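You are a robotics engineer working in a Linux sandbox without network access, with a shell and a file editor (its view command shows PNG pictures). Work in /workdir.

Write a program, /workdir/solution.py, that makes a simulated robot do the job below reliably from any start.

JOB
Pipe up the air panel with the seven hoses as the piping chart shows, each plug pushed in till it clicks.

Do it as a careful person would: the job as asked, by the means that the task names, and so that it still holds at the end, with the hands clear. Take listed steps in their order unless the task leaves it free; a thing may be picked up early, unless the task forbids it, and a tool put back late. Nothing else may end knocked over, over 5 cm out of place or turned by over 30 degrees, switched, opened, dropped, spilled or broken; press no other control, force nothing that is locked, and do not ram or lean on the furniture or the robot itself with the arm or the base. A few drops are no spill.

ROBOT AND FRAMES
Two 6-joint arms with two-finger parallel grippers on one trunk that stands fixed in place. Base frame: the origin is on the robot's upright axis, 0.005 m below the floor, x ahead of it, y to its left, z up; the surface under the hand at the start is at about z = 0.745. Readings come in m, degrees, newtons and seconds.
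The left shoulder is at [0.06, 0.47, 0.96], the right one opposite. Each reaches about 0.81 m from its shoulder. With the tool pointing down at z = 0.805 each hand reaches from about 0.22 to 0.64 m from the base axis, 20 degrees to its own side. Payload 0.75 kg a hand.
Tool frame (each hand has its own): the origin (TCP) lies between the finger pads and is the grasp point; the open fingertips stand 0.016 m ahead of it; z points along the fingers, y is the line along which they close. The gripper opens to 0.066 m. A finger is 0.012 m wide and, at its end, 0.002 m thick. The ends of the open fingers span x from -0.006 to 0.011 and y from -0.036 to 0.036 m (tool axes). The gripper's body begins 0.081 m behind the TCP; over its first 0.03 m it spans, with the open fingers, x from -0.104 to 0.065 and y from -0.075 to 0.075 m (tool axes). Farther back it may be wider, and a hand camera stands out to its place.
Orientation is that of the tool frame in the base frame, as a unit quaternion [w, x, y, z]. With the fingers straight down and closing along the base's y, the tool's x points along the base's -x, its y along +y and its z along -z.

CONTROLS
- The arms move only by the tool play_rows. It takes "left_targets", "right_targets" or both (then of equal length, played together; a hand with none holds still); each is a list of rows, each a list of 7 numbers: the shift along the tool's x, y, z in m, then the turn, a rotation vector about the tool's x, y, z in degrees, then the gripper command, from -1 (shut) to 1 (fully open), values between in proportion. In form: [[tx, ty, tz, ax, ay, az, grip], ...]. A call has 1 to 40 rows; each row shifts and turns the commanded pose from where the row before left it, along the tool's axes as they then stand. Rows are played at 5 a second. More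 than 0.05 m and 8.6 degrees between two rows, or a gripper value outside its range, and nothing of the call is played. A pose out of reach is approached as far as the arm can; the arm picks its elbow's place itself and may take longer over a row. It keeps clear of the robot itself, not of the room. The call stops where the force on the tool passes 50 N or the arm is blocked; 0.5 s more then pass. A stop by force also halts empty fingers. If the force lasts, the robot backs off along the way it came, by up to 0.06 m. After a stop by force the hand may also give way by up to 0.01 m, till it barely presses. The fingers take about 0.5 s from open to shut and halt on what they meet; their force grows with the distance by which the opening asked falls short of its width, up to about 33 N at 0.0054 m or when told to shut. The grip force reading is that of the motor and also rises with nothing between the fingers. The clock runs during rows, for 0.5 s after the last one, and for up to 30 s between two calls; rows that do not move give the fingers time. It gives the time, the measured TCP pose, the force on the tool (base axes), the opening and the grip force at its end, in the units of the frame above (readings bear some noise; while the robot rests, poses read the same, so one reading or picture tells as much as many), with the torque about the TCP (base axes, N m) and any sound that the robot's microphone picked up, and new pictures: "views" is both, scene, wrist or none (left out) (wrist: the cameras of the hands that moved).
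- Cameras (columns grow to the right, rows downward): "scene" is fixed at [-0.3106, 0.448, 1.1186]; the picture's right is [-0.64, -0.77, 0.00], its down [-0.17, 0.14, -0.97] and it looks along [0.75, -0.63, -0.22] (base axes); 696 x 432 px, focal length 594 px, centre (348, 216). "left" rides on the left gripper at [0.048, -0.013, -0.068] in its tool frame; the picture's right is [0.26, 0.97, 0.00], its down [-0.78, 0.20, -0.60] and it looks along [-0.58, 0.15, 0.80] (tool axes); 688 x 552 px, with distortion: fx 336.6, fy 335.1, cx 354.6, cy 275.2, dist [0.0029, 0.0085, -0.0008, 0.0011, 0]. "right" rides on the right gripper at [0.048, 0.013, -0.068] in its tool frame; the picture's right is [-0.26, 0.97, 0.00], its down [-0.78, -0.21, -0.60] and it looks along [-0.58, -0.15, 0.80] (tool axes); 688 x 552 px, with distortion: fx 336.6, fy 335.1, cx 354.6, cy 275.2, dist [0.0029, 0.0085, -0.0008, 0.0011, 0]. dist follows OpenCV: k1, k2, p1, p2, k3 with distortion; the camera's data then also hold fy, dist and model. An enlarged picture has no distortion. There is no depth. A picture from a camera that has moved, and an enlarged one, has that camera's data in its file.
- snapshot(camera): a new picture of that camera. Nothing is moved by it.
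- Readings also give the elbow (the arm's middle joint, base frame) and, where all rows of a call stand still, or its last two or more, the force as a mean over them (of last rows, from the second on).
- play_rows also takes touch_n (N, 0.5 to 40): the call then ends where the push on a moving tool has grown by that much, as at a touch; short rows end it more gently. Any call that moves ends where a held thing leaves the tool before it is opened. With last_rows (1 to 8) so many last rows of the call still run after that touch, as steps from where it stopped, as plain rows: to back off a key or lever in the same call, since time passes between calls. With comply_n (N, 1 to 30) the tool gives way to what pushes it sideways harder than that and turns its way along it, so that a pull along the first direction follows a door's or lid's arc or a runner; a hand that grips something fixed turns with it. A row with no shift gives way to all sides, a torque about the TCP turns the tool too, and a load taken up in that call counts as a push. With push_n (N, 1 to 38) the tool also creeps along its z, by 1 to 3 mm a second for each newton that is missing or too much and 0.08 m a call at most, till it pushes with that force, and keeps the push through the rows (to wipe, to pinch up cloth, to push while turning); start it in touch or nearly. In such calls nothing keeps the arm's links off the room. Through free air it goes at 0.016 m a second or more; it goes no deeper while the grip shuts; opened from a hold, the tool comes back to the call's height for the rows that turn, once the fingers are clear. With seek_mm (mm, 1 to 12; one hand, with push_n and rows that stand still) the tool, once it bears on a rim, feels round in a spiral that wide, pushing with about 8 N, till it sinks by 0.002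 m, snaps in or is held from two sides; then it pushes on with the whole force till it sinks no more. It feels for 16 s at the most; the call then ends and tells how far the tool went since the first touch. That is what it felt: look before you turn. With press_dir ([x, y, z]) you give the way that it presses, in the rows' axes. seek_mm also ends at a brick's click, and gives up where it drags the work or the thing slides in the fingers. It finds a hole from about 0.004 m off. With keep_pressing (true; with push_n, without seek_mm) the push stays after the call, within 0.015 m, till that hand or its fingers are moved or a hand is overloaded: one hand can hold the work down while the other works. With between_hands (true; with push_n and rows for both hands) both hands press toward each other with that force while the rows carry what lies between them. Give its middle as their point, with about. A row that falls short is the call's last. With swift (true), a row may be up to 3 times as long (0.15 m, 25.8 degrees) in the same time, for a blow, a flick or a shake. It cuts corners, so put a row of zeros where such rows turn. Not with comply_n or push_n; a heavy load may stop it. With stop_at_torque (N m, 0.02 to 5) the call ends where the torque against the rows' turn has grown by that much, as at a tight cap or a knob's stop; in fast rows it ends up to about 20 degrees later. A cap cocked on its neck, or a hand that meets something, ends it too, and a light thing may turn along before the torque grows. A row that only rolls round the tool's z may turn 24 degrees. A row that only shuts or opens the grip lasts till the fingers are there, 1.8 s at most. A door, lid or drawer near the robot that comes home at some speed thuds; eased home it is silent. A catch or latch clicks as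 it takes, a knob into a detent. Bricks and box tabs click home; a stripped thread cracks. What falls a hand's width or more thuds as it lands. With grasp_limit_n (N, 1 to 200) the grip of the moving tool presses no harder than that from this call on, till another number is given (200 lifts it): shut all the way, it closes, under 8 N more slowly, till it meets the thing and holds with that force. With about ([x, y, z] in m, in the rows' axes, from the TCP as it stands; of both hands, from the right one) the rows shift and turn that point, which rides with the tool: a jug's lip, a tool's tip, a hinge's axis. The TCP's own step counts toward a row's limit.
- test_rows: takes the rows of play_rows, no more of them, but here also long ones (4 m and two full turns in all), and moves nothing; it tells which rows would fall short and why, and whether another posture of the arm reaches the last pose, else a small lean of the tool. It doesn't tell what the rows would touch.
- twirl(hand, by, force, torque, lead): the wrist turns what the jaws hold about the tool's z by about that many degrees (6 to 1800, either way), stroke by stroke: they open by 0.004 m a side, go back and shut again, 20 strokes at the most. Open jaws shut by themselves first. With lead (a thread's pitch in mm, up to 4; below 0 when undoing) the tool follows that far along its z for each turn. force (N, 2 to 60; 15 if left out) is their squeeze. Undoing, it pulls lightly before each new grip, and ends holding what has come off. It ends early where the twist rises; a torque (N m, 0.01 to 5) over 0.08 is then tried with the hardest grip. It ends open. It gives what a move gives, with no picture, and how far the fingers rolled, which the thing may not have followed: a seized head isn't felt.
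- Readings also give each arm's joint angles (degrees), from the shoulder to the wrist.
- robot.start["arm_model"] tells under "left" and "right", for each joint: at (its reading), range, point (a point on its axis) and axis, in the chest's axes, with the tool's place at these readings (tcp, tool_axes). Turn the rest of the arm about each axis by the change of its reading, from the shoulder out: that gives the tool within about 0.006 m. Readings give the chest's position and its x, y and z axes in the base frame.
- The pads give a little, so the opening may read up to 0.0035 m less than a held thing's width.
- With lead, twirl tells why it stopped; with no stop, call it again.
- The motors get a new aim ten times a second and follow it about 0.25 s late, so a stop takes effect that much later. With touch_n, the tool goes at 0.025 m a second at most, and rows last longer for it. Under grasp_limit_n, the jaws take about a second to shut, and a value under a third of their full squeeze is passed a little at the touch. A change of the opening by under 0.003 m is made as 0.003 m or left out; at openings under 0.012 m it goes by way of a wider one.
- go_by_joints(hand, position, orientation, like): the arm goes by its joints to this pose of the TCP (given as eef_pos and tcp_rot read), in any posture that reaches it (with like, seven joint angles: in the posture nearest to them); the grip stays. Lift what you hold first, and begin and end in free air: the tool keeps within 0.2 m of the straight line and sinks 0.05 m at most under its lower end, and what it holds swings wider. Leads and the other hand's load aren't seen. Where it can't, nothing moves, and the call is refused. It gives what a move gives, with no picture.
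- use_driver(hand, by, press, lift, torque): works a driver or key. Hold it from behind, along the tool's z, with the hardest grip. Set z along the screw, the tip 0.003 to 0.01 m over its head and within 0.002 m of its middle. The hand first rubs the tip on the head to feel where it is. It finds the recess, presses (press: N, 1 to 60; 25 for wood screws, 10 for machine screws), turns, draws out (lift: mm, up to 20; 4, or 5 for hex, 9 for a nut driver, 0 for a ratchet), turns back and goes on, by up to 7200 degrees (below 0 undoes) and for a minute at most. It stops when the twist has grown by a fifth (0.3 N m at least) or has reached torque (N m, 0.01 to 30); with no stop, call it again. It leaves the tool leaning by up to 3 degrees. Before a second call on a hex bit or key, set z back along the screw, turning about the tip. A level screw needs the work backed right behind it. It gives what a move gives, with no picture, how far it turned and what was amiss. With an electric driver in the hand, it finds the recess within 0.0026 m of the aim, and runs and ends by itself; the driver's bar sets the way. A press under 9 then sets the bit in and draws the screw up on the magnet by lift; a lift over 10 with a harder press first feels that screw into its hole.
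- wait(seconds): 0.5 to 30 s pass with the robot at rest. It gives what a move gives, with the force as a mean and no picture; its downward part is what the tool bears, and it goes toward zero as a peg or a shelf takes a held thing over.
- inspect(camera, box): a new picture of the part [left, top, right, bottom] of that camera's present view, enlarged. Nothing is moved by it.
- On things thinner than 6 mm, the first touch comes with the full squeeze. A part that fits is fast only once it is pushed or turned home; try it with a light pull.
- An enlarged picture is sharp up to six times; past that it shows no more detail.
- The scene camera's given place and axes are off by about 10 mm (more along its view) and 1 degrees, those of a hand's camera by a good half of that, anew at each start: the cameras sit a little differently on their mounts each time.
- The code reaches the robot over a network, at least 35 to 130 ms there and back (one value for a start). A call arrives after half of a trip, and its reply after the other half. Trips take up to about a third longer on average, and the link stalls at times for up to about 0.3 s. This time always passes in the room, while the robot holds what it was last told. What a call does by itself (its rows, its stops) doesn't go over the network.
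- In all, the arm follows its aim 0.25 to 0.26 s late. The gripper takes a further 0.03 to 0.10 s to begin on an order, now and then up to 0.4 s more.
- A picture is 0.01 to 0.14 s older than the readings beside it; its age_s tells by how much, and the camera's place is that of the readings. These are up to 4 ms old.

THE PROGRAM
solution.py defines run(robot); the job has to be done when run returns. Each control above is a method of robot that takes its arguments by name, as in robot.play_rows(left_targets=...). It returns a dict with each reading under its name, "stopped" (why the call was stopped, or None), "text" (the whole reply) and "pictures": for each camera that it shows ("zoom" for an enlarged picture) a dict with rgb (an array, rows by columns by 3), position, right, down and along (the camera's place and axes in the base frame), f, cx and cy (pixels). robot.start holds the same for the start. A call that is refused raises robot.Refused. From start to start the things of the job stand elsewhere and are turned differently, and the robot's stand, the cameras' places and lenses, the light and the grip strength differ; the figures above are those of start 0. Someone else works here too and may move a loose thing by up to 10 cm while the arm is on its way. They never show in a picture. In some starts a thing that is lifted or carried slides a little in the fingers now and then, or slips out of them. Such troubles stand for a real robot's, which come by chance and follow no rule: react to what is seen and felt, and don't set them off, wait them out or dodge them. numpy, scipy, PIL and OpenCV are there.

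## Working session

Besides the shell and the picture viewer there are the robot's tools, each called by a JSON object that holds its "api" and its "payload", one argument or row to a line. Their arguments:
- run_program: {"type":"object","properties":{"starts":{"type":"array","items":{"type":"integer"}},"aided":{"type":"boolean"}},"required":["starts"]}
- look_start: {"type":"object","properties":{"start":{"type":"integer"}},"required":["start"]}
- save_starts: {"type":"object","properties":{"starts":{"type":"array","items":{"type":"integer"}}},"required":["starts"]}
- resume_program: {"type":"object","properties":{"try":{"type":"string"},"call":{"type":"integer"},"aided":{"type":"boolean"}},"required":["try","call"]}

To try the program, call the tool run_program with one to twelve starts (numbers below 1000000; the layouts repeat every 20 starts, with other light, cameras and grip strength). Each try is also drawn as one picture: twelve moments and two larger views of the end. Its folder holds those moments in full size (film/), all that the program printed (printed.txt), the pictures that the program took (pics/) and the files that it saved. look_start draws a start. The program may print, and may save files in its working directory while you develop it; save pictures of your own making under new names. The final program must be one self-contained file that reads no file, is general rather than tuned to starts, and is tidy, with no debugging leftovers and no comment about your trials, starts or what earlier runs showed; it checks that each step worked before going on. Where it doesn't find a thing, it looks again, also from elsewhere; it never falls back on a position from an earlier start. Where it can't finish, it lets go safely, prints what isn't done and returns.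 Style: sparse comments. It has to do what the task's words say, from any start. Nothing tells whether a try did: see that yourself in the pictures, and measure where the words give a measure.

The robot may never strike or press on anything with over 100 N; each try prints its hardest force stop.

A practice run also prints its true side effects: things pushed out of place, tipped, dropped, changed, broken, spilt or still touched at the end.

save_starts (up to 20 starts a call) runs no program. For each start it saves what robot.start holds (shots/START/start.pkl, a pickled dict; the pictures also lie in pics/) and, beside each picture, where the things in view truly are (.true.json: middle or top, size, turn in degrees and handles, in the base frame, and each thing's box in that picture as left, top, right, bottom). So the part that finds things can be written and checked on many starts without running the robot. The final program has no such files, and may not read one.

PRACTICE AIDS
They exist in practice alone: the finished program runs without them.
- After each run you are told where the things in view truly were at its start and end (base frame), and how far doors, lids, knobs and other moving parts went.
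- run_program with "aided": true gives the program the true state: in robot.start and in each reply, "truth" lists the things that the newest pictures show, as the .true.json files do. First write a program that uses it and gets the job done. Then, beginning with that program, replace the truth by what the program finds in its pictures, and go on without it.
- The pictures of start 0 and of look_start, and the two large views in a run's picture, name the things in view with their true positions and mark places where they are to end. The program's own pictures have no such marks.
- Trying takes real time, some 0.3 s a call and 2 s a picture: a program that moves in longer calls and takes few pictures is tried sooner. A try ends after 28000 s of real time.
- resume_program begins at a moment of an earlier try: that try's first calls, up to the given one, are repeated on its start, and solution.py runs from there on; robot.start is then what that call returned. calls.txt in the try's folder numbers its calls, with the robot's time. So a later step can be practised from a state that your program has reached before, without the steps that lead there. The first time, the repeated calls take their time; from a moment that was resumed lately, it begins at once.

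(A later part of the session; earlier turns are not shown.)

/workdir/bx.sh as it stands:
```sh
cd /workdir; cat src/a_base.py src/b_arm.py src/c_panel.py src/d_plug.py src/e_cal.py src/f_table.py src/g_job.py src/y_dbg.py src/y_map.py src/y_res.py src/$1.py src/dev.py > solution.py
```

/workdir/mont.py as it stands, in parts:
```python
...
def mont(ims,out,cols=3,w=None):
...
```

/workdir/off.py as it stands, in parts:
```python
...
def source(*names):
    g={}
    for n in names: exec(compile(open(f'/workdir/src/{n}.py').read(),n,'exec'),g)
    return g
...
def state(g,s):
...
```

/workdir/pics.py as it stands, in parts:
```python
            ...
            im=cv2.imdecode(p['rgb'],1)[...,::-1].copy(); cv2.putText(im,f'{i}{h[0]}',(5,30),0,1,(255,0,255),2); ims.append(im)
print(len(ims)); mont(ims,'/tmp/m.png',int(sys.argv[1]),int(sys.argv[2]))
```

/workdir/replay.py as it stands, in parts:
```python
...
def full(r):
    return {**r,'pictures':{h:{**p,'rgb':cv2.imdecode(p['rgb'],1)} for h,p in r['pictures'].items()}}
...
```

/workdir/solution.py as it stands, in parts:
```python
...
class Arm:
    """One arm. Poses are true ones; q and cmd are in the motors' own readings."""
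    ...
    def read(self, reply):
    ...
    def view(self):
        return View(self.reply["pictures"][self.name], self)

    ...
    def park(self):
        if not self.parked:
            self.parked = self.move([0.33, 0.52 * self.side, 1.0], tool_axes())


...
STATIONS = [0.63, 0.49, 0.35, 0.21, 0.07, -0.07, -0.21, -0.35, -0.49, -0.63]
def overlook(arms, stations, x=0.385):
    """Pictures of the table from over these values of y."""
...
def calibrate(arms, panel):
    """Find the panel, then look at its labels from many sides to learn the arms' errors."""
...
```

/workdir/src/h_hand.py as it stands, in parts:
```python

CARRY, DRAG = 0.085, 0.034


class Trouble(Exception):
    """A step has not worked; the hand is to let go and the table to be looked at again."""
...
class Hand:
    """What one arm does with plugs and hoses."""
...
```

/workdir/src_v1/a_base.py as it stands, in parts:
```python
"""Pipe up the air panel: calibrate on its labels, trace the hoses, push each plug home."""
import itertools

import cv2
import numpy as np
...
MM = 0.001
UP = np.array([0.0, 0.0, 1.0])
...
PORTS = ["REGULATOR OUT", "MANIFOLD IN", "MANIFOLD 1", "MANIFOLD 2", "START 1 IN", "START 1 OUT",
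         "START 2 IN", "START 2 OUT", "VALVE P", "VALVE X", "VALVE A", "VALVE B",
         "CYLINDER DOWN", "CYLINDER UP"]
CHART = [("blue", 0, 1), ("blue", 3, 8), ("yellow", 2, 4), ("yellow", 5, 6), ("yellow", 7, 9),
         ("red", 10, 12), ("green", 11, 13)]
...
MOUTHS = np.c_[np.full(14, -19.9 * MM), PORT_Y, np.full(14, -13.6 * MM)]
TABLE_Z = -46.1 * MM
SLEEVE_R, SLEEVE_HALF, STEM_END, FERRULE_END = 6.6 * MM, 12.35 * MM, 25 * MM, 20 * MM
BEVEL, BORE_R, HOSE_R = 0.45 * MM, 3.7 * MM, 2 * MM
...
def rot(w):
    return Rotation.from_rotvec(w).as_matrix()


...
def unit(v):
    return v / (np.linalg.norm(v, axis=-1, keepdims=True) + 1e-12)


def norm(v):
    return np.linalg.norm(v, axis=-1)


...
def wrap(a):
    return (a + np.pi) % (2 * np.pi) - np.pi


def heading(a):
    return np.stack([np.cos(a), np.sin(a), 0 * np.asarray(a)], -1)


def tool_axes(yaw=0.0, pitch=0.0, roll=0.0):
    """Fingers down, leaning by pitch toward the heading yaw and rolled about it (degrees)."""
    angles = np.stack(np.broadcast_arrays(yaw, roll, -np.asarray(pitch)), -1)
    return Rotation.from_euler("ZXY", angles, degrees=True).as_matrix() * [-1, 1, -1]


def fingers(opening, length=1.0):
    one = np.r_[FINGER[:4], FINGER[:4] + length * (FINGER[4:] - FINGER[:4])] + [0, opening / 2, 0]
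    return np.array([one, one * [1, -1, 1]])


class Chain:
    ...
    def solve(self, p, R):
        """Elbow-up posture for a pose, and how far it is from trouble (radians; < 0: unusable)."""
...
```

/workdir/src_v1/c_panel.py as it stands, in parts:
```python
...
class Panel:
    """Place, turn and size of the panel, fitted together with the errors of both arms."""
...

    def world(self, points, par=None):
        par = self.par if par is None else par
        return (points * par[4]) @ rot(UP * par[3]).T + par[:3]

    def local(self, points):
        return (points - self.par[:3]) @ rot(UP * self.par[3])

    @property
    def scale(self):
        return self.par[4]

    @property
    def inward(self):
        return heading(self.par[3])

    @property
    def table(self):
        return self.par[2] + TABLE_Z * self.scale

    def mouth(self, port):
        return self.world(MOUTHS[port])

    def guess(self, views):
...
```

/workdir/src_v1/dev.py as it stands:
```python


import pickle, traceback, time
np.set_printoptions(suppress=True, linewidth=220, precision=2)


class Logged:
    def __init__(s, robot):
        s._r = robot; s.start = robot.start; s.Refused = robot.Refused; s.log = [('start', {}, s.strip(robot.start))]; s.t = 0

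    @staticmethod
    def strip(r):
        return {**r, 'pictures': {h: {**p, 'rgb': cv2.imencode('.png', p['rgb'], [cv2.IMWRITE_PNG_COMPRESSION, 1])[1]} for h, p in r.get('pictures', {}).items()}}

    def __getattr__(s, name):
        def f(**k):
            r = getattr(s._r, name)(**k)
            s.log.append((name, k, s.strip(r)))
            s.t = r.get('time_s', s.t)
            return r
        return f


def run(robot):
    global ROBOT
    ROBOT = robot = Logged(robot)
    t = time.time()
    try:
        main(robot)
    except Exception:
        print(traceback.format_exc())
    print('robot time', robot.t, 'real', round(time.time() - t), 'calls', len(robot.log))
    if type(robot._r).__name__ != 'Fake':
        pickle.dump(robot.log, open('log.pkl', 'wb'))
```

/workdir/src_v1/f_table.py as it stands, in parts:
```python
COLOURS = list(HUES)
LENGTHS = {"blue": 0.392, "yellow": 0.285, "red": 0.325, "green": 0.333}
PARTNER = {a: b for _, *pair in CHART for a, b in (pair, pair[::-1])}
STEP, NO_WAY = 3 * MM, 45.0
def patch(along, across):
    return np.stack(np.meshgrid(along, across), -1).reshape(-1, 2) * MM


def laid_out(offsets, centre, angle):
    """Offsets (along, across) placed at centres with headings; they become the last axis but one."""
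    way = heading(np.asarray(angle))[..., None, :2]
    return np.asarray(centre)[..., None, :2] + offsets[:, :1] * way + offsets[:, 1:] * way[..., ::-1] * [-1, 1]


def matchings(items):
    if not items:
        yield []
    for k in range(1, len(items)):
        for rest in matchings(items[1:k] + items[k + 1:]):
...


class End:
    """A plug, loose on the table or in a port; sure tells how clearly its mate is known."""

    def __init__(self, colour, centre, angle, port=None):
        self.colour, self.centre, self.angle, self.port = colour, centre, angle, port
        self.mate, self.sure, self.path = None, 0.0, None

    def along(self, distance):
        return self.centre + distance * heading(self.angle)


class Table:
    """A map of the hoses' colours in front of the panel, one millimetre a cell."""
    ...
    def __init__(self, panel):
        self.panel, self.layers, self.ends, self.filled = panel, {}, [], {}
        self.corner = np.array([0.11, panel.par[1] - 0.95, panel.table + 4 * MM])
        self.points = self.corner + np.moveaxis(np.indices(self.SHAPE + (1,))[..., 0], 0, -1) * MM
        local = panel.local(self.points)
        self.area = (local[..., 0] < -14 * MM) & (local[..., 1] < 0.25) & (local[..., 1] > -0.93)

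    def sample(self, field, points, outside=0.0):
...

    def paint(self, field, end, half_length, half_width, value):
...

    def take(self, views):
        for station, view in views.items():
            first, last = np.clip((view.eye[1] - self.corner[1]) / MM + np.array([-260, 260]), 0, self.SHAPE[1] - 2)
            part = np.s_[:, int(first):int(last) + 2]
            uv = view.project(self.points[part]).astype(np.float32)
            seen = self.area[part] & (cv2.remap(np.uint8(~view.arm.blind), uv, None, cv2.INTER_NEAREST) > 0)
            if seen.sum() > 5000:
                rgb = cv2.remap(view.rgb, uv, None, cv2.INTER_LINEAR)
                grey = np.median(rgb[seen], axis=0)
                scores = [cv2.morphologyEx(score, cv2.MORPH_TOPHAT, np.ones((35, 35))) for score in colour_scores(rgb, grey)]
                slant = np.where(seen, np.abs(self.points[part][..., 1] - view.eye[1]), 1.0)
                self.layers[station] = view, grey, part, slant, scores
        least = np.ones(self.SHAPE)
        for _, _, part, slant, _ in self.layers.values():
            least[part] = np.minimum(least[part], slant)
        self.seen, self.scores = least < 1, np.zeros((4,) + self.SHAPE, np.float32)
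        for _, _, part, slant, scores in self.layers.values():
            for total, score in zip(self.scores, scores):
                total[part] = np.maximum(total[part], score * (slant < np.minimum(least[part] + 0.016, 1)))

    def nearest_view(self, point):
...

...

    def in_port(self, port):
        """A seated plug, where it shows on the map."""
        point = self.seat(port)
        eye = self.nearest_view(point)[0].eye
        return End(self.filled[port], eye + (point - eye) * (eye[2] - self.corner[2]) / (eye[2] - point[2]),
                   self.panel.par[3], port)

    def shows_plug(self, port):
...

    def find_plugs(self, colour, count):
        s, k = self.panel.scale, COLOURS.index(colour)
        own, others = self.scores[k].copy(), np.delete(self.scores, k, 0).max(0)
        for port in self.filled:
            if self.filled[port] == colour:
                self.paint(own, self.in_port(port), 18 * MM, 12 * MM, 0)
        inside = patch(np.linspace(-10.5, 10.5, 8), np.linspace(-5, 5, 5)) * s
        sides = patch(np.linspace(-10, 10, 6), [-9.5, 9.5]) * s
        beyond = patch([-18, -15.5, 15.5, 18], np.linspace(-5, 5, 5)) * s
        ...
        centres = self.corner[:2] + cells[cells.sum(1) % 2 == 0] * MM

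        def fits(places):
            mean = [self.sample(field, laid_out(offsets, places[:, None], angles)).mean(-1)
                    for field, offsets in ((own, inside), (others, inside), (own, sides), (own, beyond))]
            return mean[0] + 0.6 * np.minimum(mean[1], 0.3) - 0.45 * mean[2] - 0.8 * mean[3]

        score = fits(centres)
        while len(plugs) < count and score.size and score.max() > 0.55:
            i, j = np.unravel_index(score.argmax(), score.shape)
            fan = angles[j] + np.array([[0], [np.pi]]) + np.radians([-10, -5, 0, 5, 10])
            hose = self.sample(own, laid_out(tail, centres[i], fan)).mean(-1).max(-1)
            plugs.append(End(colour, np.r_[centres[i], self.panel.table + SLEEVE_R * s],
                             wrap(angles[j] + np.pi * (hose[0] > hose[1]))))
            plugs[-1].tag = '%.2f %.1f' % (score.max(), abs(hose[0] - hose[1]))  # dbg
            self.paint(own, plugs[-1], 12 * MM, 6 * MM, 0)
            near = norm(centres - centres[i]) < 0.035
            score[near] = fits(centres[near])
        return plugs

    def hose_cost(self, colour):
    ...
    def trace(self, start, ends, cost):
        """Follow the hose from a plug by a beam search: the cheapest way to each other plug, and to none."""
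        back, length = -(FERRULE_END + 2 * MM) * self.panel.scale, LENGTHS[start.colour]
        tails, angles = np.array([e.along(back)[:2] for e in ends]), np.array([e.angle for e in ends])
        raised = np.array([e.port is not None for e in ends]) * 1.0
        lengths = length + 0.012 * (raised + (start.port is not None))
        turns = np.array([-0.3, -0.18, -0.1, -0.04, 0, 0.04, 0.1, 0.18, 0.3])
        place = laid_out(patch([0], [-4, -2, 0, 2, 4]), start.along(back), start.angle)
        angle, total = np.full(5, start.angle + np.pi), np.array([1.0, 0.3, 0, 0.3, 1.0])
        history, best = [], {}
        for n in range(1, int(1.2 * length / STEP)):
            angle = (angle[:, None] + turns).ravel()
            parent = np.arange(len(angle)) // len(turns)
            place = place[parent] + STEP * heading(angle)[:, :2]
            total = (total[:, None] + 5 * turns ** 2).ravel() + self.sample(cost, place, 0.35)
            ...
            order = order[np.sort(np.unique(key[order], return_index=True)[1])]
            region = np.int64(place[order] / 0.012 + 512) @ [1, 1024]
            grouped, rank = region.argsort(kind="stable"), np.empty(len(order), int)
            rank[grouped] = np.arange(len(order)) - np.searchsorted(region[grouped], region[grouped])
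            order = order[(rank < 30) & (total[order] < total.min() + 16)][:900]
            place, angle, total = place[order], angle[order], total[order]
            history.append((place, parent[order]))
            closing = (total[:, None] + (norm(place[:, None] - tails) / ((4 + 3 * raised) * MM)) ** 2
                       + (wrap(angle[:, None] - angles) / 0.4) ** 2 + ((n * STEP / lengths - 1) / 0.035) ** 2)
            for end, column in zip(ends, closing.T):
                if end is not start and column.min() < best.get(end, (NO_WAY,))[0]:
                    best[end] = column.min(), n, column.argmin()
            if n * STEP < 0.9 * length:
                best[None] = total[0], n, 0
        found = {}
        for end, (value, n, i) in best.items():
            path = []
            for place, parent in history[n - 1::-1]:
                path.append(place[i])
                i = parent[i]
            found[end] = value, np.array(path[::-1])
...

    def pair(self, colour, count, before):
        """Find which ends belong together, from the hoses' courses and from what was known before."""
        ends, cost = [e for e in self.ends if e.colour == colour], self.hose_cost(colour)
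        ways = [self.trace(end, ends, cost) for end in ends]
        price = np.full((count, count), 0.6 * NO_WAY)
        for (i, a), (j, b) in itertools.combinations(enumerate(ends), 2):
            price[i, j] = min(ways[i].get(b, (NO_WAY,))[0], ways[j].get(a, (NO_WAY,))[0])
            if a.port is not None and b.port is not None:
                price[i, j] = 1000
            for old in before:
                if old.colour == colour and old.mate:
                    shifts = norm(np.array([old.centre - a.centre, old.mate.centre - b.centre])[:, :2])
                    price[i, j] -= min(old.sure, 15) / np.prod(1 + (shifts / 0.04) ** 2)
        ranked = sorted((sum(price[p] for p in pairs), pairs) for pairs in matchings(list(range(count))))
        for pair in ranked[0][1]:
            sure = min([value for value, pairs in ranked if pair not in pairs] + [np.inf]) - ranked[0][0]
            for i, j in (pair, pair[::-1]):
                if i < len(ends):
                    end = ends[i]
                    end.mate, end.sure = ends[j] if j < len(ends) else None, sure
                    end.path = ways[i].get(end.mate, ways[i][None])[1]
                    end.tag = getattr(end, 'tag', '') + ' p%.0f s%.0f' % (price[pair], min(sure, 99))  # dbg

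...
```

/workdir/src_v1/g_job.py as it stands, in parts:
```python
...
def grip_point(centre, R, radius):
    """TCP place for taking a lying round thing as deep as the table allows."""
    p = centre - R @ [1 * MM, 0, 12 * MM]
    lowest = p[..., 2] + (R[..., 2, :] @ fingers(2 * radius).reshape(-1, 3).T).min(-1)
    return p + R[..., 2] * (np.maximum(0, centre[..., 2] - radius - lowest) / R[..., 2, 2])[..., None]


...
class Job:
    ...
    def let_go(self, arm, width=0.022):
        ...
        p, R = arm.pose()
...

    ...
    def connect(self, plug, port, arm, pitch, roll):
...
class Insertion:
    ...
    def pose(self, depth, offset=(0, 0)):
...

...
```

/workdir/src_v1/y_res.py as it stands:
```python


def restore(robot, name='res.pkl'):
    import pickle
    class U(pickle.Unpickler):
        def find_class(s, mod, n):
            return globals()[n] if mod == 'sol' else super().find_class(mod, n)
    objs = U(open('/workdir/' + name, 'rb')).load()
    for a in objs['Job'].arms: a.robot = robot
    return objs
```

```bash
cd /workdir && python - <<'E'
import re
def sub(f,a,b,n=1):
    s=open(f).read(); assert s.count(a)>=1,(f,a); open(f,'w').write(s.replace(a,b) if n==0 else s.replace(a,b,n))
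sub('src/a_base.py','TABLE_Z = -46.1 * MM','TABLE_Z = -44.2 * MM')
sub('src/c_panel.py','''    @property
    def inward(self):
        return heading(self.par[3])
''','''    @property
    def yaw(self):
        return self.par[3]

    @property
    def inward(self):
        return heading(self.yaw)
''')
sub('src/c_panel.py','''        return (points - self.par[:3]) @ rot(UP * self.par[3])''','''        n = points.shape[-1]
        return (points - self.par[:n]) @ rot(UP * self.yaw)[:n, :n]''')
s=open('src/f_table.py').read()
s=s.replace('''class End:
    """A plug, loose on the table or in a port; sure tells how clearly its mate is known."""

    def __init__(self, colour, centre, angle, port=None):
        self.colour, self.centre, self.angle, self.port = colour, centre, angle, port
        self.mate, self.sure, self.path = None, 0.0, None

    def along(self, distance):
        return self.centre + distance * heading(self.angle)
''','''def resample(line, count):
    run = np.r_[0, np.cumsum(norm(np.diff(line, axis=0)))]
    return np.stack([np.interp(np.linspace(0, run[-1], count), run, v) for v in line.T], -1)


def bearing(v):
    return np.arctan2(v[..., 1], v[..., 0])


class End:
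    """A plug, loose on the table or in a port; score tells how well it was seen."""

    def __init__(self, colour, centre, angle, port=None, score=1.0):
        self.colour, self.centre, self.angle, self.port, self.score = colour, centre, angle, port, score

    def along(self, distance):
        return self.centre + distance * heading(self.angle)


class Hose:
    """Two ends and the course between them; sure tells how clearly they belong together."""

    POINTS = 41

    def __init__(self, ends, path, sure):
        self.ends, self.colour, self.sure = ends, ends[0].colour, sure
        tips = [end.along(0 if end.port is None else 0.015)[:2] for end in ends]
        self.course = resample(np.vstack([tips[0], path, tips[1]]), 6 * self.POINTS - 5)
        self.line, self.length = self.course[::6], LENGTHS[self.colour] + 2 * FERRULE_END
        self.free = [k for k in (0, -1) if ends[k].port is None]
        self.ports, self.covers = None, {}

    def turning(self, yaw):
        """How far the hose will turn from end to end once both plugs point this way."""
        a, b = (end.angle for end in self.ends)
        angles = np.r_[a + np.pi, bearing(np.diff(self.course, axis=0)), b]
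        return wrap(np.diff(angles)).sum() + wrap(a - yaw) - wrap(b - yaw)
''')
s=s.replace("self.panel, self.layers, self.ends, self.filled = panel, {}, [], {}","self.panel, self.layers, self.ends, self.hoses, self.filled = panel, {}, [], [], {}")
s=s.replace("panel.table + 4 * MM])","panel.table + 5 * MM])")
s=s.replace('''    def take(self, views):''','''    def cells(self, line):
        return [np.int32(np.round((line - self.corner[:2])[:, ::-1] / MM))]

    def outline(self, line):
        """Distance from a hose's course; below zero inside its loop."""
        blank = np.ones(self.SHAPE, np.uint8)
        distance = cv2.distanceTransform(cv2.polylines(blank, self.cells(line), False, 0), cv2.DIST_L2, 5) * MM
        return np.where(cv2.fillPoly(blank, self.cells(line), 0), distance, -distance)

    def take(self, views):''')
s=s.replace('''        return End(self.filled[port], eye + (point - eye) * (eye[2] - self.corner[2]) / (eye[2] - point[2]),
                   self.panel.par[3], port)
''','''        return End(self.filled[port], self.mapped(self.seat(port)), self.panel.yaw, port)

    def loop(self, colour, ports):
        """The course that a hose takes between two ports."""
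        a, b = (self.seat(p) - FERRULE_END * self.panel.inward for p in ports)
        t = np.linspace(0, 1, 41)[:, None]
        loops = (a + (b - a) * t * t * (3 - 2 * t)
                 - np.arange(0.05, 0.3, 0.005)[:, None, None] * 3 * t * (1 - t) * self.panel.inward)
        best = np.abs(norm(np.diff(loops, axis=1)).sum(1) - LENGTHS[colour]).argmin()
        return np.vstack([self.panel.mouth(ports[0]), loops[best], self.panel.mouth(ports[1])])[:, :2]
''')
s=s.replace('''    def in_port(self, port):
        """A seated plug, where it shows on the map."""
        point = self.seat(port)
        eye = self.nearest_view(point)[0].eye
''','''    def mapped(self, point):
        """Where a point above the table shows on the map."""
        eye = self.nearest_view(point)[0].eye
        return eye + (point - eye) * (eye[2] - self.corner[2]) / (eye[2] - point[2])

    def in_port(self, port):
''')
s=s.replace("score.max() > 0.55","score.max() > 0.6")
s=s.replace('''            plugs.append(End(colour, np.r_[centres[i], self.panel.table + SLEEVE_R * s],
                             wrap(angles[j] + np.pi * (hose[0] > hose[1]))))
''','''            plugs.append(self.lying(colour, centres[i], angles[j] + np.pi * (hose[0] > hose[1]), score[i, j]))
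            if abs(hose[0] - hose[1]) < 0.55:
                self.doubtful.append(plugs[-1])
''')
s=s.replace('''    def find_plugs(self''','''    def lying(self, colour, place, angle, score):
        return End(colour, np.r_[place, self.panel.table + SLEEVE_R * self.panel.scale], wrap(angle), score=score)

    def find_plugs(self''')
s=s.replace('''        lengths = length + 0.012 * (raised + (start.port is not None))
''','''        lengths, leeway = np.array([[length], [0.035]]) + [[0.012], [0.025]] * (raised + (start.port is not None))
''').replace("((n * STEP / lengths - 1) / 0.035) ** 2","((n * STEP / lengths - 1) / leeway) ** 2").replace("if n * STEP < 0.9 * length:","if n * STEP < 0.95 * length:")
i=s.index('    def pair(self')
s=s[:i]+'''    def orient(self, plug, ends, cost):
        """Turn a plug round if its hose is better followed from its other end."""
        prices = {}
        for plug.angle in (plug.angle, wrap(plug.angle + np.pi)):
            prices[plug.angle] = (min(value + 5 * (end is None) for end, (value, _) in self.trace(plug, ends, cost).items())
                                  - 1.5 * np.cos(plug.angle - self.panel.yaw))
        plug.angle = min(prices, key=prices.get)

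    def join(self, a, b, ways, sure):
        """The hose between two ends; where the second isn't seen, it is taken to be where the hose runs out."""
        if b is None:
            path = ways[a][None][1]
            way = unit(path[-1] - path[-6])
            return Hose([a, self.lying(a.colour, path[-1] + 0.035 * way, bearing(way), 0.0)], path, sure)
        halves = [ways[end][None][1][:int(0.45 * LENGTHS[a.colour] / STEP)] for end in (a, b)]
        found = [(NO_WAY, np.vstack([halves[0], halves[1][::-1]]))]
        found += [(ways[x][y][0], ways[x][y][1][::step]) for x, y, step in ((a, b, 1), (b, a, -1)) if y in ways[x]]
        return Hose([a, b], min(found, key=lambda way: way[0])[1], sure)

    def pair(self, colour, count, cost, before):
        """Find which ends belong together, from the hoses' courses and from what was known before."""
        ends = [e for e in self.ends if e.colour == colour]
        for plug in self.doubtful:
            if plug in ends:
                self.orient(plug, ends, cost)
        ways = {end: self.trace(end, ends, cost) for end in ends}

        def link(a, b):
            return min(ways[a].get(b, (NO_WAY,))[0], ways[b].get(a, (NO_WAY,))[0])

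        ends = [a for a in ends if a.score > 0.76 or any(link(a, b) < 25 for b in ends)]
        price = np.full((count, count), 0.6 * NO_WAY)
        for (i, a), (j, b) in itertools.combinations(enumerate(ends), 2):
            price[i, j] = link(a, b) if a.port is None or b.port is None else 1000
            for old in before:
                for x, y in (old.ends, old.ends[::-1]):
                    shifts = norm(np.array([x.centre - a.centre, y.centre - b.centre])[:, :2])
                    price[i, j] -= (old.colour == colour) * min(old.sure, 15) / np.prod(1 + (shifts / 0.04) ** 2)
        ranked = sorted((sum(price[p] for p in pairs), pairs) for pairs in matchings(list(range(count))))
        for i, j in ranked[0][1]:
            sure = min([value for value, pairs in ranked if (i, j) not in pairs] + [np.inf]) - ranked[0][0]
            if i < len(ends):
                self.hoses.append(self.join(ends[i], ends[j] if j < len(ends) else None, ways, sure))
                ends[i].tag = getattr(ends[i], 'tag', '') + ' p%.0f s%.0f' % (price[i, j], min(sure, 99))  # dbg

    def find_covers(self, hose):
        """Note the hoses that lie on this one, and at which of its points."""
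        own = self.sample(self.scores[COLOURS.index(hose.colour)], hose.course)
        for other in self.hoses:
            meeting = norm(hose.course[:, None] - other.course).min(1) < 3 * MM
            if other.colour == hose.colour:
                under = meeting & (len(hose.free) == 2 > len(other.free))
            else:
                under = meeting & (self.sample(self.scores[COLOURS.index(other.colour)], hose.course) > own + 0.35)
            if under.any():
                hose.covers[other] = np.flatnonzero(under) // 6

    def identify(self):
        """Find all hoses anew; True if every plug is accounted for."""
        before, self.hoses, self.ends, self.doubtful, counts = self.hoses, [], [], [], {}
        for colour in COLOURS:
            ports = [port for c, *pair in CHART if c == colour for port in pair]
            empty = sum(port not in self.filled for port in ports)
            held = [self.in_port(port) for port in ports if port in self.filled and PARTNER[port] not in self.filled]
            self.ends += self.find_plugs(colour, empty) + held
            counts[colour] = empty + len(held)
        costs = {colour: self.hose_cost(colour) for colour in COLOURS}
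        for colour in COLOURS:
            if any(end.colour == colour for end in self.ends):
                self.pair(colour, counts[colour], costs[colour], before)
        found = sum(end.score > 0 for hose in self.hoses for end in hose.ends)
        for colour, *ports in CHART:
            if all(port in self.filled for port in ports):
                ends = [self.in_port(port) for port in ports]
                self.hoses.append(self.join(*ends, {end: self.trace(end, ends, costs[colour]) for end in ends}, 0.0))
        self.clutter, self.raised = np.maximum(self.scores.max(0), ~self.area), np.zeros(self.SHAPE, np.float32)
        for hose in self.hoses:
            self.find_covers(hose)
            for k, half in ((0, hose.line[:21]), (-1, hose.line[20:])):
                if k in hose.free:
                    self.paint(self.clutter, hose.ends[k], 24 * MM, 2.5 * MM, 1)
                else:
                    cv2.polylines(self.raised, self.cells(half), False, 1, 6)
        return found == sum(counts.values())

    def crowding(self, centre, angle, inner, outer):
        """How much lies or hangs where the fingers come down, so many millimetres to either side."""
        strip = np.arange(inner, outer + 0.1, 1.5)
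        offsets = patch(np.arange(-10, 5, 2), np.r_[strip, -strip])
        above = np.array([self.mapped(centre + h * MM * UP) for h in (8, 20, 32, 44)])
        hanging = self.sample(self.raised, laid_out(offsets, above, angle)).max(1) * [1, 1, 0.7, 0.35]
        return max(np.sort(self.sample(self.clutter, laid_out(offsets, centre, angle), 1.0))[-3:].mean(), hanging.max())

    def room(self, hose):
        """Distance from all but this hose."""
        field = self.clutter.copy()
        cv2.polylines(field, self.cells(hose.course), False, 0, 10)
        for k in hose.free:
            self.paint(field, hose.ends[k], 27 * MM, 10 * MM, 0)
        for other in self.hoses:
            if other is not hose:
                cv2.polylines(field, self.cells(other.course), False, 1, 4)
        return cv2.distanceTransform(np.uint8((field < 0.4) & self.area), cv2.DIST_L2, 5) * MM
'''
open('src/f_table.py','w').write(s)
E
cat > src/g_plan.py <<'E'


Shift = namedtuple("Shift", "arm plug point R radius target turned height")
Connect = namedtuple("Connect", "arm plug port pitch roll opening")
CARRY, DRAG = 0.085, 0.034


def grip_point(centre, R, radius):
    """TCP place for taking a lying round thing as deep as the table allows."""
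    p = centre - R @ [1 * MM, 0, 12 * MM]
    lowest = p[..., 2] + (R[..., 2, :] @ fingers(2 * radius).reshape(-1, 3).T).min(-1)
    return p + R[..., 2] * (np.maximum(0, centre[..., 2] - radius - lowest) / R[..., 2, 2])[..., None]


def usual_roll(arm, point):
    return -arm.side * np.clip(30 - 90 * point[1] * arm.side, 0, 30)


def reach_cost(arm, p, R):
    room = arm.chain.solve(p, R)[1]
    return np.where(room > 0.06, (np.maximum(0, 0.35 - room) / 0.25) ** 2, np.inf)


def ramp(value, start, full):
    return np.clip((value - start) / (full - start), 0, 1)


def grid(*axes):
    return [v.ravel() for v in np.meshgrid(*axes, indexing="ij")]


class Reach:
    """What it costs each arm to take a plug from the table and to push it into a port."""

    PITCHES, ROLLS = np.array([10, 15, 20, 25, 30]), np.array([0, -8, 8, -15, 15])
    HAND = np.vstack([*fingers(0.024), *([x, y, -0.081] for x in (-0.03, 0.065) for y in (-0.075, 0.075)), [0.07, 0, -0.05]])
    FIRST, CELL, COUNT = np.array([0.2, -0.76, -np.pi]), np.array([0.03, 0.04, np.pi / 9]), (16, 39, 19)

    def __init__(self, arms, table):
        self.arms, self.table, self.panel, self.failed = arms, table, table.panel, []
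        self.pushes = {(arm, port): self.push_costs(arm, port) for arm in arms for port in PARTNER}
        x, y, angle = (self.FIRST + self.CELL * np.argwhere(np.ones(self.COUNT))).T
        centres = np.c_[x, y, np.full(len(x), self.panel.table + SLEEVE_R)]
        self.chart = {arm: self.grip_costs(arm, centres, tool_axes(np.degrees(angle), 17), SLEEVE_R).clip(0, 9).reshape(self.COUNT)
                      for arm in arms}

    def push_costs(self, arm, port):
        point = self.table.seat(port)
        pitch, roll = grid(self.PITCHES, -arm.side * np.arange(0, 41, 8))
        R = tool_axes(np.degrees(self.panel.yaw), pitch, roll)
        cost = reach_cost(arm, point - 0.012 * R[..., 2], R) + ((roll - usual_roll(arm, point)) / 15) ** 2
        lever = abs(np.cross(point - arm.chain.shoulder, self.panel.inward)[2])
        return cost.reshape(len(self.PITCHES), -1).min(1) + (max(0, lever - 0.4) / 0.07) ** 2

    def push(self, arm, port):
        return self.pushes[arm, port] + 1.5 * min(2, self.failed.count((arm, port)))

    def grip_costs(self, arm, centre, R, radius):
        p = grip_point(centre, R, radius)
        x, y, z = np.moveaxis(self.panel.local(p[..., None, :] + self.HAND @ np.swapaxes(R, -1, -2)), -1, 0)
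        hits = (x > -0.022) & (y < 0.06) & (y > -0.76) & (z < np.where(y > -0.03, 0.05, 0.02))
        return np.where(hits.any(-1), np.inf, reach_cost(arm, p, R))

    def way(self, plug, port):
        """The best way to take a plug to a port: (cost, arm, pitch, roll)."""
        pitch, roll = grid(self.PITCHES, self.ROLLS)
        R, ways = tool_axes(np.degrees(plug.angle), pitch, roll), []
        for arm in self.arms:
            cost = (np.repeat(self.push(arm, port), len(self.ROLLS)) + self.grip_costs(arm, plug.centre, R, SLEEVE_R)
                    + (roll / 11) ** 2 + ((pitch - 15) / 14) ** 2)
            ways.append((cost.min(), arm, pitch[cost.argmin()], roll[cost.argmin()]))
        return min(ways, key=lambda way: way[0])

    def estimate(self, places, angles, port):
        """The same roughly, for many places; where no arm can do it, nearer to the port is better."""
        cells = ((np.c_[places, wrap(angles)] - self.FIRST) / self.CELL).T
        cost = np.min([ndi.map_coordinates(self.chart[arm], cells, order=1, cval=9) + self.push(arm, port).min()
                       for arm in self.arms], axis=0)
        return 0.3 * np.minimum(cost, 7) + ramp(cost, 4.5, 7) * (3 + 25 * norm(places - self.table.seat(port)[:2]))


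class Planner:
    """Chooses the next step. A hose is laid only over hoses that it won't trap, and a plug is carried
    only where its hose won't hook another; till then hoses are shifted on the table."""

    def __init__(self, arms, table):
        self.arms, self.table, self.panel, self.reach = arms, table, table.panel, Reach(arms, table)
        self.tried, self.shifts = [], 0
        self.loops = {}
        for colour, a, b in CHART:
            self.loops[a] = self.loops[b] = table.outline(table.loop(colour, (a, b)))

    def failures(self, point):
        return sum(norm(spot[:2] - point[:2]) < 0.015 for spot in self.tried)

    def assign(self):
        """Give each unfinished hose its ports, so that it will lie without a twist."""
        hoses = [hose for hose in self.table.hoses if hose.free]
        vacant = [(colour, pair) for colour, *pair in CHART if not any(port in self.table.filled for port in pair)]
        for hose in sorted(hoses, key=lambda hose: -hose.line[:, 1].mean()):
            a, b = (end.port for end in hose.ends)
            if len(hose.free) == 2:
                pair = vacant.pop([colour for colour, _ in vacant].index(hose.colour))[1]
                hose.ports = pair if hose.turning(self.panel.yaw) > 0 else pair[::-1]
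            else:
                hose.ports = [PARTNER[b], b] if a is None else [a, PARTNER[a]]
        return hoses

    def snag(self, hose, lines, outline, margin, crossings=None):
        """How badly a hose in these courses is held under another that one of its plugs has to cross."""
        part = np.linspace(0, 1, Hose.POINTS)
        depth = np.min([np.abs(part + k) for k in hose.free], axis=0)
        gaps = self.table.sample(outline, lines, 1.0)
        if crossings is not None and len(hose.free) == 1:
            gaps[..., depth > depth[crossings].max() + 0.05] = 1.0
        routes = [lines[..., k, None, :] * part[:, None] + self.table.seat(hose.ports[k])[:2] * (1 - part[:, None])
                  for k in hose.free]
        crossed = np.abs(self.table.sample(outline, np.concatenate(routes, -2), 1.0)).min(-1) < margin
        touching = np.abs(gaps) < margin
        return (crossed & touching.any(-1)) * (3.5 + 3 * (touching * depth).max(-1) + 6 * (gaps < margin).mean(-1))

    def badness(self, hose, lines, angles, snares, room, stuck):
        """How ill a hose in these courses lies for being plugged in."""
        table, local = self.table, self.panel.local(lines)
        cost = sum(weight * self.snag(hose, lines, *snare) for weight, *snare in snares)
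        cost = cost + 4 * (table.sample(room, lines, 1.0) < 7 * MM).mean(-1) + 25 * np.maximum(0, -0.33 - local[..., 0].min(-1))
        for k in hose.free:
            place, (x, y) = lines[:, k], local[:, k].T
            gap = np.minimum(table.sample(room, place), norm(lines[:, 12:][:, ::1] - place[:, None]).min(-1) - 3 * MM if k == 0
                             else norm(lines[:, :-12] - place[:, None]).min(-1) - 3 * MM)
            outside = np.maximum.reduce([0 * x, -0.28 - x, y - 0.16, -0.82 - y, np.abs(place[:, 1]) - 0.66])
            cost = (cost + 4 * ramp(gap, 0.028, 0.012) + 3 * ramp(x, -0.085, -0.04) + 200 * outside
                    + self.reach.estimate(place, angles[k], hose.ports[k])
                    + 5 * (k in stuck) * ramp(norm(place - hose.line[k]), 0.04, 0.01))
        return cost

    def holds(self, hose):
        """The best place for each arm to take hold of each part of a hose: (cost, index, arm, point, R, radius)."""
        table, last, places, best = self.table, Hose.POINTS - 1, [], {}
        for k in hose.free:
            plug = hose.ends[k]
            places += [(abs(d) * 60, -k * last, plug.along(d), plug.angle, SLEEVE_R)
                       for d in (0, -7 * MM, 7 * MM) if plug.score]
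        for i in range(3 if 0 in hose.free else 15, last - (2 if -1 in hose.free else 14)):
            point, angle = np.r_[hose.line[i], self.panel.table + HOSE_R], bearing(hose.line[i + 1] - hose.line[i - 1])
            if self.panel.local(point)[0] > -0.315 and table.sample(table.scores[COLOURS.index(hose.colour)], point[None]) > 0.3:
                places += [(0.7, i, point, angle + turn, HOSE_R) for turn in (0, np.pi)]
        pitch, roll = grid([0, 10, 20, 30], [0, -8, 8])
        for cost, i, point, angle, radius in places:
            inner = radius / MM + 3.5
            cost += (12 * table.crowding(point, angle, inner, inner + 5) + 3 * self.failures(point)
                     + 1.5 * table.crowding(point, angle, inner + 6, inner + 12))
            R = tool_axes(np.degrees(angle), pitch, roll)
            for arm in self.arms:
                costs = cost + self.reach.grip_costs(arm, point, R, radius) + (pitch / 25) ** 2 + (roll / 10) ** 2
                part = arm, i if radius > HOSE_R else -1 - i // 6
                if costs.min() < best.get(part, (np.inf,))[0]:
                    best[part] = costs.min(), i, arm, point, R[costs.argmin()], radius
        return best.values()

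    @staticmethod
    def dragged(hose, i, travel):
        """Roughly the courses of a hose after one of its points has been moved, and the strain on it."""
        lines, strain = hose.line + travel[:, None], np.zeros(len(travel))
        for k, side in ((0, np.arange(i, -1, -1)), (-1, np.arange(i, Hose.POINTS))):
            length, chord = hose.length * (len(side) - 1) / (Hose.POINTS - 1), norm(hose.line[i] - hose.line[k])
            if length:
                span = hose.line[i] + travel - hose.line[k]
                excess = np.maximum(0, norm(span) - max(chord, min(0.95 * length, 0.1 + 0.33 * length)))
                follow = unit(span) * excess[:, None] * (k in hose.free)
                lines[:, side] += np.linspace(0, 1, len(side))[:, None] * (follow - travel)[:, None]
                strain += 20 * np.maximum(0, travel @ unit(hose.line[side[:8][-1]] - hose.line[i]) - 0.4 * norm(travel))
                strain += 400 * np.maximum(0, norm(span) - max(chord, 0.8 * length)) * (k not in hose.free)
        return lines, strain

    def shift(self, hose, snares, stuck):
        """The move that most betters how a hose lies, and by how much it does."""
        table, room, found = self.table, self.table.room(hose), []
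        travel = np.transpose(grid(*[np.arange(-0.3, 0.301, 0.015)] * 2))
        travel = travel[(norm(travel) > 0.025) & (norm(travel) < 0.31)]
        for cost, i, arm, point, R, radius in self.holds(hose):
            lines, strain = self.dragged(hose, i, travel)
            angles = [bearing(lines[:, 0] - lines[:, 2]), bearing(lines[:, -1] - lines[:, -3])]
            plug, turned = None, R
            if radius > HOSE_R:
                plug, angles[i > 0] = hose.ends[i > 0], np.full(len(travel), self.panel.yaw)
                turned = rot(UP * (self.panel.yaw - plug.angle)) @ R
            targets = point + np.c_[travel, np.zeros(len(travel))]
            routes = point[:2] + np.linspace(0, 1, 30)[:, None, None] * travel
            blocked = table.sample(room, routes).min(0) < radius + 5 * MM
            after = self.badness(hose, lines, angles, snares, room, stuck)
            for other in hose.covers:
                after = after + 6 * (np.abs(table.sample(table.outline(other.line), routes, 1.0)).min(0) < 6 * MM)
            total = (after + cost + strain + 7 * norm(travel) + (0.5 if plug else 2) * blocked
                     + 3 * ramp(table.sample(room, targets), 0.02, 0.01)
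                     + 200 * np.maximum(0, np.abs(self.panel.local(targets)[:, 0] + 0.21) - 0.14)
                     + self.reach.grip_costs(arm, targets, np.tile(turned, (len(targets), 1, 1)), radius))
            k = total.argmin()
            found.append((total[k], after[k] + 0.5 * cost,
                          Shift(arm, plug, point, R, radius, targets[k], turned, CARRY if blocked[k] else DRAG)))
            GUESS[total[k]] = lines[k]  # dbg
        total, after, move = min(found, key=lambda f: f[0], default=(np.inf, 0, None))
        now = self.badness(hose, hose.line[None], [np.array([end.angle]) for end in hose.ends], snares, room, stuck)[0]
        note('  consider', hose.colour, hose.ports, 'now %.1f after %.1f total %.1f' % (now, after, total)); GUESS['best'] = GUESS.get(total)  # dbg
        return (move, now - after) if np.isfinite(total) else (None, -np.inf)

    def connection(self, hose, k):
        """The step that plugs in one end as it lies, and its cost; None if the fingers can't get at it."""
        table, plug, port = self.table, hose.ends[k], hose.ports[k]
        cost, arm, pitch, roll = self.reach.way(plug, port)
        near, wide = (table.crowding(plug.centre, plug.angle, *strip) for strip in ((10, 14), (15, 19)))
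        if not plug.score or near > 0.4 or cost > 7:
            return None
        cost = 0.3 * cost + 3 * near + 0.5 * wide + 2 * self.failures(plug.centre)
        if len(hose.free) == 2:
            here, mate, seat = self.panel.local(np.array([plug.centre, hose.ends[-1 - k].centre, table.seat(port)]))
            cost += 2 * ramp((mate[1] - seat[1]) * np.sign(port - PARTNER[port]), 0.035, -0.01)
            cost += 0.8 * ramp(mate[0] + 0.5 * (seat[0] - here[0]), -0.08, -0.03)
        return cost, Connect(arm, plug, port, pitch, roll, 0.025 if wide < 0.3 else 0.021)

    def choose(self):
        """The hose to work on and the next step, or None."""
        hoses, options = self.assign(), []
        snares = {hose: {other: (1, self.table.outline(other.line), 0.012, at) for other, at in hose.covers.items()}
                  for hose in hoses}
        caught = {hose: {other: self.snag(hose, hose.line, *snare[1:]) for other, snare in snares[hose].items()}
                  for hose in hoses}
        harm = {(a, b): self.snag(b, b.line, self.loops[a.ports[0]], 0.016) * (len(a.free) == 2)
                for a, b in itertools.permutations(hoses, 2)}
        before = {(a, b): harm[a, b] + caught[a].get(b, 0) + 6 * (len(a.free) > len(b.free)) for a, b in harm}
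        orders = sorted(((sum(before[pair] for pair in itertools.combinations(order, 2)), order)
                         for order in itertools.permutations(hoses)), key=lambda o: o[0])
        for hose in hoses:
            base = next(cost for cost, order in orders if order[0] is hose) - orders[0][0]
            base += 12 * ramp(hose.sure, 10, 0) * (len(hose.free) == 1)
            trouble = sum(caught[hose].values()) + sum(harm[hose, other] for other in hoses if other is not hose)
            steps = {k: self.connection(hose, k) for k in hose.free}
            options += [(base + trouble + step[0], hose, step[1]) for step in steps.values() if step]
            stuck = [k for k in hose.free if not steps[k] or self.failures(hose.ends[k].centre)]
            base += 2.5 + 1.2 * self.shifts
            if stuck or any(caught[hose].values()):
                spent = sum(norm(hose.line - spot[:2]).min() < 0.015 for spot in self.tried)
                options.append((base + 0.5 + 0.7 * spent, hose, (list(snares[hose].values()), stuck)))
            ahead = 1, self.loops[hose.ports[0]], 0.022
            options += [(base, other, ([ahead, *snares[other].values()], [])) for other in hoses if harm.get((hose, other))]
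        options.sort(key=lambda o: o[0])
        note('  order', [h.ports for h in orders[0][1]], 'options', [(round(float(o[0]), 1), o[2].port if isinstance(o[2], Connect) else o[1].ports) for o in options[:5]])  # dbg
        for _, hose, step in options:
            if not isinstance(step, Connect):
                later = [(0.3, self.loops[other.ports[0]], 0.018) for other in orders[0][1][:orders[0][1].index(hose)]]
                stuck = step[1]
                step, gain = self.shift(hose, step[0] + later, stuck)
                if gain < (-8 if stuck else 0.7):
                    continue
            self.shifts = 0 if isinstance(step, Connect) else self.shifts + 1
            return hose, step
        return None
E
cat > src/j_job.py <<'E'


class Job:
    def __init__(self, arms, panel, survey):
        self.arms, self.panel, self.table = arms, panel, Table(panel)
        self.table.take(survey)
        self.planner, self.short, self.stale = Planner(arms, self.table), {}, set()
        self.disturb(panel.mouth(0), panel.mouth(13), by=0.08)
        self.stale -= set(survey)

    def disturb(self, *points, by=0.02):
        y = np.concatenate([np.atleast_2d(p)[:, 1] for p in points])
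        self.stale |= {station for station in STATIONS if y.min() - by - 0.085 < station < y.max() + by + 0.085}

    def look(self, everywhere=False):
        table = self.table
        if everywhere:
            self.disturb(self.panel.mouth(0), self.panel.mouth(13), by=0.16)
        table.take(overlook(self.arms, self.stale))
        self.stale = set()
        note('  shown', {p: round(float(table.shows_plug(p)), 2) for p in table.filled if table.shows_plug(p) < .8})  # dbg
        for port in [p for p in table.filled if table.shows_plug(p) < 0.2]:
            del table.filled[port]
            self.short.pop(port, None)
        if not table.identify() and not everywhere:
            self.look(True)

    def seated(self, port):
        return port in self.table.filled and port not in self.short

    def press_home(self, port):
        reach = self.planner.reach
        arm = min(self.arms, key=lambda arm: reach.push(arm, port)[2])
        note('STEP', STEPS[0], ROBOT.t, 'call', len(ROBOT.log) - 1, 'press', port, arm.name)  # dbg
        reach.failed.append((arm, port))
        self.short[port] += 1
        self.disturb(self.table.seat(port))
        if Hand(arm, self.panel).press_home(self.table.filled[port], port):
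            del self.short[port]

    def do(self, hose, step):
        hand, tried = Hand(step.arm, self.panel), self.planner.tried
        show(self, hose, step)  # dbg
        if isinstance(step, Shift):
            self.disturb(hose.line, step.target)
            tried.append(step.point)
            hand.shift(step)
            return
        self.disturb(hose.line, self.table.seat(step.port))
        tried.append(step.plug.centre)
        if not hand.connect(*step[1:]):
            self.short[step.port] = 0
        self.table.filled[step.port] = hose.colour
        step.plug.centre = self.table.in_port(step.port).centre
        del tried[-1], tried[:2]

    def run(self):
        for _ in range(80):
            self.look(everywhere=len(self.table.filled) == len(PORTS))
            snap(self)  # dbg
            short = [port for port, tries in self.short.items() if tries < 5]
            choice = None if short else self.planner.choose()
            try:
                if short:
                    self.press_home(short[0])
                elif choice:
                    self.do(*choice)
                else:
                    return
            except Trouble as trouble:
                print(f"Trying again: {trouble}")
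                note('TROUBLE', trouble, [(a.reply['stopped'] or '')[25:90] for a in self.arms])  # dbg
                for arm in self.arms:
                    place = arm.pose()[0]
                    if place[2] < self.panel.table + 0.12:
                        self.disturb(place, by=0.1)
                        Hand(arm, self.panel).let_go()


def main(robot):
    arms = [Arm(robot, "left"), Arm(robot, "right")]
    arms[0].other, arms[1].other = arms[::-1]
    panel, job = Panel(arms), None
    survey = calibrate(arms, panel)
    note('panel', panel.par * [1000, 1000, 1000, 57.3, 100])  # dbg
    if survey:
        job = Job(arms, panel, survey)
        job.run()
    for arm in arms:
        arm.park()
    for colour, a, b in CHART:
        if not (job and job.seated(a) and job.seated(b)):
            print(f"Not done: the {colour} hose from {PORTS[a]} to {PORTS[b]}")
E
cat > src/y_dbg.py <<'E'


STEPS, GUESS = [0, 0], {}
def note(*a, **k):
    with open('dbg.txt', 'a') as f: print(*a, **k, file=f)
def draw(view, name):
    if not hasattr(view, 'dbg'): return
    im = view.rgb[..., ::-1].copy()
    for u in view.dbg[0]: cv2.circle(im, tuple(np.clip(u, -999, 9999).round().astype(int)), 1, (0, 0, 255), -1)
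    for u in view.dbg[1]: cv2.circle(im, tuple(np.clip(u, -999, 9999).round().astype(int)), 1, (0, 255, 0), -1)
    STEPS[1] += 1
    cv2.imwrite('d%02d_%d%s.jpg' % (STEPS[0], STEPS[1], name), im)
def snap(job):
    STEPS[0] += 1; STEPS[1] = 0; GUESS.clear()
    cv2.imwrite('map%02d.png' % STEPS[0], map_picture(job.table))
def show(job, hose, step):
    cv2.imwrite('map%02d.png' % STEPS[0], map_picture(job.table, step))
    head = 'STEP %d %.0f call %d' % (STEPS[0], ROBOT.t, len(ROBOT.log) - 1)
    if isinstance(step, Shift):
        note(head, 'shift', hose.colour, hose.ports, step.arm.name, 'plug' if step.plug else 'hose', (step.point[:2] * 1000).round(), '->', (step.target[:2] * 1000).round(), step.height)
    else:
        note(head, 'connect', hose.colour, (step.plug.centre[:2] * 1000).round(), round(np.degrees(step.plug.angle)), 'to', step.port, step.arm.name, step.pitch, step.roll, 'sure %.0f' % min(99, hose.sure))
E
cat > src/y_map.py <<'E'


def map_picture(T, step=None):
    pal = np.float32([[255, 90, 0], [0, 200, 220], [0, 0, 255], [0, 200, 0]])
    im = 235 + (np.moveaxis(T.scores, 0, -1)[..., None] * (pal - 235)).sum(2)
    im[~T.seen] = 150
    im = np.uint8(np.clip(im, 0, 255))[::-1, ::-1].copy()
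    def px(p): c = (np.asarray(p)[..., :2] - T.corner[:2]) / MM; return np.int32(np.round((np.array(T.SHAPE) - 1 - c)[..., ::-1]))
    for c, *pair in CHART:
        for p in pair: cv2.putText(im, str(p), tuple(px(T.panel.mouth(p) + [.016, .006, 0])), 0, .5, pal[COLOURS.index(c)].tolist(), 2)
    for h in T.hoses:
        cv2.polylines(im, [px(h.course)], False, (0, 0, 0), 1)
        if h.free:
            for at in h.covers.values():
                for i in set(at): cv2.circle(im, tuple(px(h.line[i])), 6, (0, 0, 0), 1)
        for k in h.free:
            e = h.ends[k]
            cv2.arrowedLine(im, tuple(px(e.along(-.012))), tuple(px(e.along(.025))), (255, 0, 255), 1)
            cv2.putText(im, (str(h.ports[k]) if h.ports else '') + ('?%.1f' % e.score if e.score < .8 else ''), tuple(px(e.along(.028))), 0, .45, (0, 0, 0), 1)
    if isinstance(step, Shift):
        cv2.arrowedLine(im, tuple(px(step.point)), tuple(px(step.target)), (200, 0, 200), 2)
        cv2.polylines(im, [px(GUESS['best'])], False, (200, 120, 200), 1)
    elif step: cv2.arrowedLine(im, tuple(px(step.plug.centre)), tuple(px(T.seat(step.port))), (60, 60, 60), 2)
    return im
E
python - <<'E'
s=open('/workdir/src/h_hand.py').read().replace("CARRY, DRAG = 0.085, 0.034\n\n\n","");open('/workdir/src/h_hand.py','w').write(s)
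s=open('/workdir/src/a_base.py').read().replace("import itertools\n","import itertools\nfrom collections import namedtuple\n");open('/workdir/src/a_base.py','w').write(s)
s=open('/workdir/src/g_plan.py').read().replace('''            gap = np.minimum(table.sample(room, place), norm(lines[:, 12:][:, ::1] - place[:, None]).min(-1) - 3 * MM if k == 0
                             else norm(lines[:, :-12] - place[:, None]).min(-1) - 3 * MM)
''','''            rest = lines[:, :-12] if k else lines[:, 12:]
            gap = np.minimum(table.sample(room, place), norm(rest - place[:, None]).min(-1) - 3 * MM)
''');open('/workdir/src/g_plan.py','w').write(s)
E
rm src/g_job.py
echo 'cd /workdir; cat src/[a-j]_*.py src/y_dbg.py src/y_map.py src/dev.py > solution.py' > build.sh
echo 'cd /workdir; cat src/[a-j]_*.py src/y_dbg.py src/y_map.py src/y_res.py src/$1.py src/dev.py > solution.py' > bx.sh
cat > t_maps.py <<'E'
from off import *
from mont import mont
g=source('a_base','b_arm','c_panel','d_plug','e_cal','f_table','g_plan','y_dbg','y_map'); g['note']=print; globals().update(g)
ims=[]
for s in map(int,sys.argv[1:]):
    arms,panel,views=state(g,s); T=Table(panel); T.take(views); t=time.time(); T.identify(); t1=time.time(); P=Planner(arms,T); t2=time.time()
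    print('==',s); h,step=P.choose(); print('  times %.1f %.1f %.1f'%(t1-t,t2-t1,time.time()-t2))
    im=map_picture(T,step)
    cv2.putText(im,str(s),(140,440),0,1.2,(0,0,0),2); ims.append(im[:460,130:1130])
mont(ims,'/tmp/m.png',3,620)
E
python t_maps.py 0 1 2 3 4 5 6 7 8 9 10 11
```

```text
== 0
  order [[0, 1], [8, 3], [5, 6], [9, 7], [4, 2], [13, 11], [10, 12]] options [(0.1, 6), (0.7, 1), (0.9, 0), (2.0, 5), (7.5, [0, 1])]
  times 2.4 3.6 0.2
== 1
  order [[2, 4], [1, 0], [6, 5], [13, 11], [3, 8], [7, 9], [10, 12]] options [(0.9, 5), (1.0, 6), (2.5, [1, 0]), (2.5, [7, 9]), (2.5, [10, 12])]
  times 2.7 3.9 0.2
== 2
  order [[6, 5], [2, 4], [1, 0], [3, 8], [7, 9], [10, 12], [11, 13]] options [(2.5, [3, 8]), (2.5, [1, 0]), (3.9, [2, 4]), (4.4, [1, 0]), (5.7, [7, 9])]
  consider blue [3, 8] now 13.5 after 1.6 total 2.2
  times 2.5 3.9 3.4
== 3
  order [[3, 8], [4, 2], [0, 1], [9, 7], [5, 6], [11, 13], [10, 12]] options [(0.0, 8), (0.7, 6), (1.3, 5), (2.5, [0, 1]), (2.9, [4, 2])]
  times 2.6 4.0 0.2
== 4
  order [[1, 0], [8, 3], [7, 9], [5, 6], [4, 2], [13, 11], [12, 10]] options [(2.5, [4, 2]), (2.8, 9), (3.0, [7, 9]), (3.2, [1, 0]), (6.2, 0)]
  consider yellow [4, 2] now 9.6 after 0.4 total 1.4
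  times 2.3 3.9 2.7
== 5
  order [[1, 0], [2, 4], [6, 5], [8, 3], [7, 9], [10, 12], [11, 13]] options [(0.0, 6), (0.0, 5), (2.5, [2, 4]), (4.1, 0), (5.3, [1, 0])]
  times 2.7 3.9 0.2
== 6
  order [[8, 3], [9, 7], [6, 5], [12, 10], [4, 2], [0, 1], [11, 13]] options [(0.0, 6), (0.1, 8), (0.3, 5), (0.8, 3), (2.5, [0, 1])]
  times 2.7 3.7 0.2
== 7
  order [[6, 5], [2, 4], [0, 1], [8, 3], [7, 9], [11, 13], [10, 12]] options [(0.9, 6), (1.0, 4), (1.6, 5), (2.9, 2), (6.4, [0, 1])]
  times 2.5 3.8 0.2
== 8
  order [[8, 3], [7, 9], [4, 2], [0, 1], [6, 5], [11, 13], [10, 12]] options [(0.1, 3), (0.4, 5), (0.9, 6), (1.3, 8), (2.5, [0, 1])]
  times 2.3 3.6 0.2
== 9
  order [[5, 6], [8, 3], [2, 4], [1, 0], [13, 11], [9, 7], [10, 12]] options [(2.5, [8, 3]), (2.5, [9, 7]), (2.9, [2, 4]), (3.0, [13, 11]), (5.0, [5, 6])]
  consider blue [8, 3] now 14.6 after 1.7 total 3.2
  times 2.6 3.8 2.4
== 10
  order [[4, 2], [0, 1], [8, 3], [6, 5], [9, 7], [13, 11], [10, 12]] options [(2.5, [0, 1]), (3.6, [4, 2]), (4.9, [9, 7]), (4.9, [10, 12]), (5.4, [13, 11])]
  consider blue [0, 1] now 12.2 after 0.7 total 4.8
  times 2.7 3.9 3.1
== 11
  order [[1, 0], [3, 8], [5, 6], [4, 2], [10, 12], [11, 13], [7, 9]] options [(2.5, [4, 2]), (2.5, [7, 9]), (2.5, [11, 13]), (3.8, [10, 12]), (5.0, 0)]
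  consider yellow [4, 2] now 8.0 after 0.8 total 1.4
  times 2.5 3.7 2.5
```

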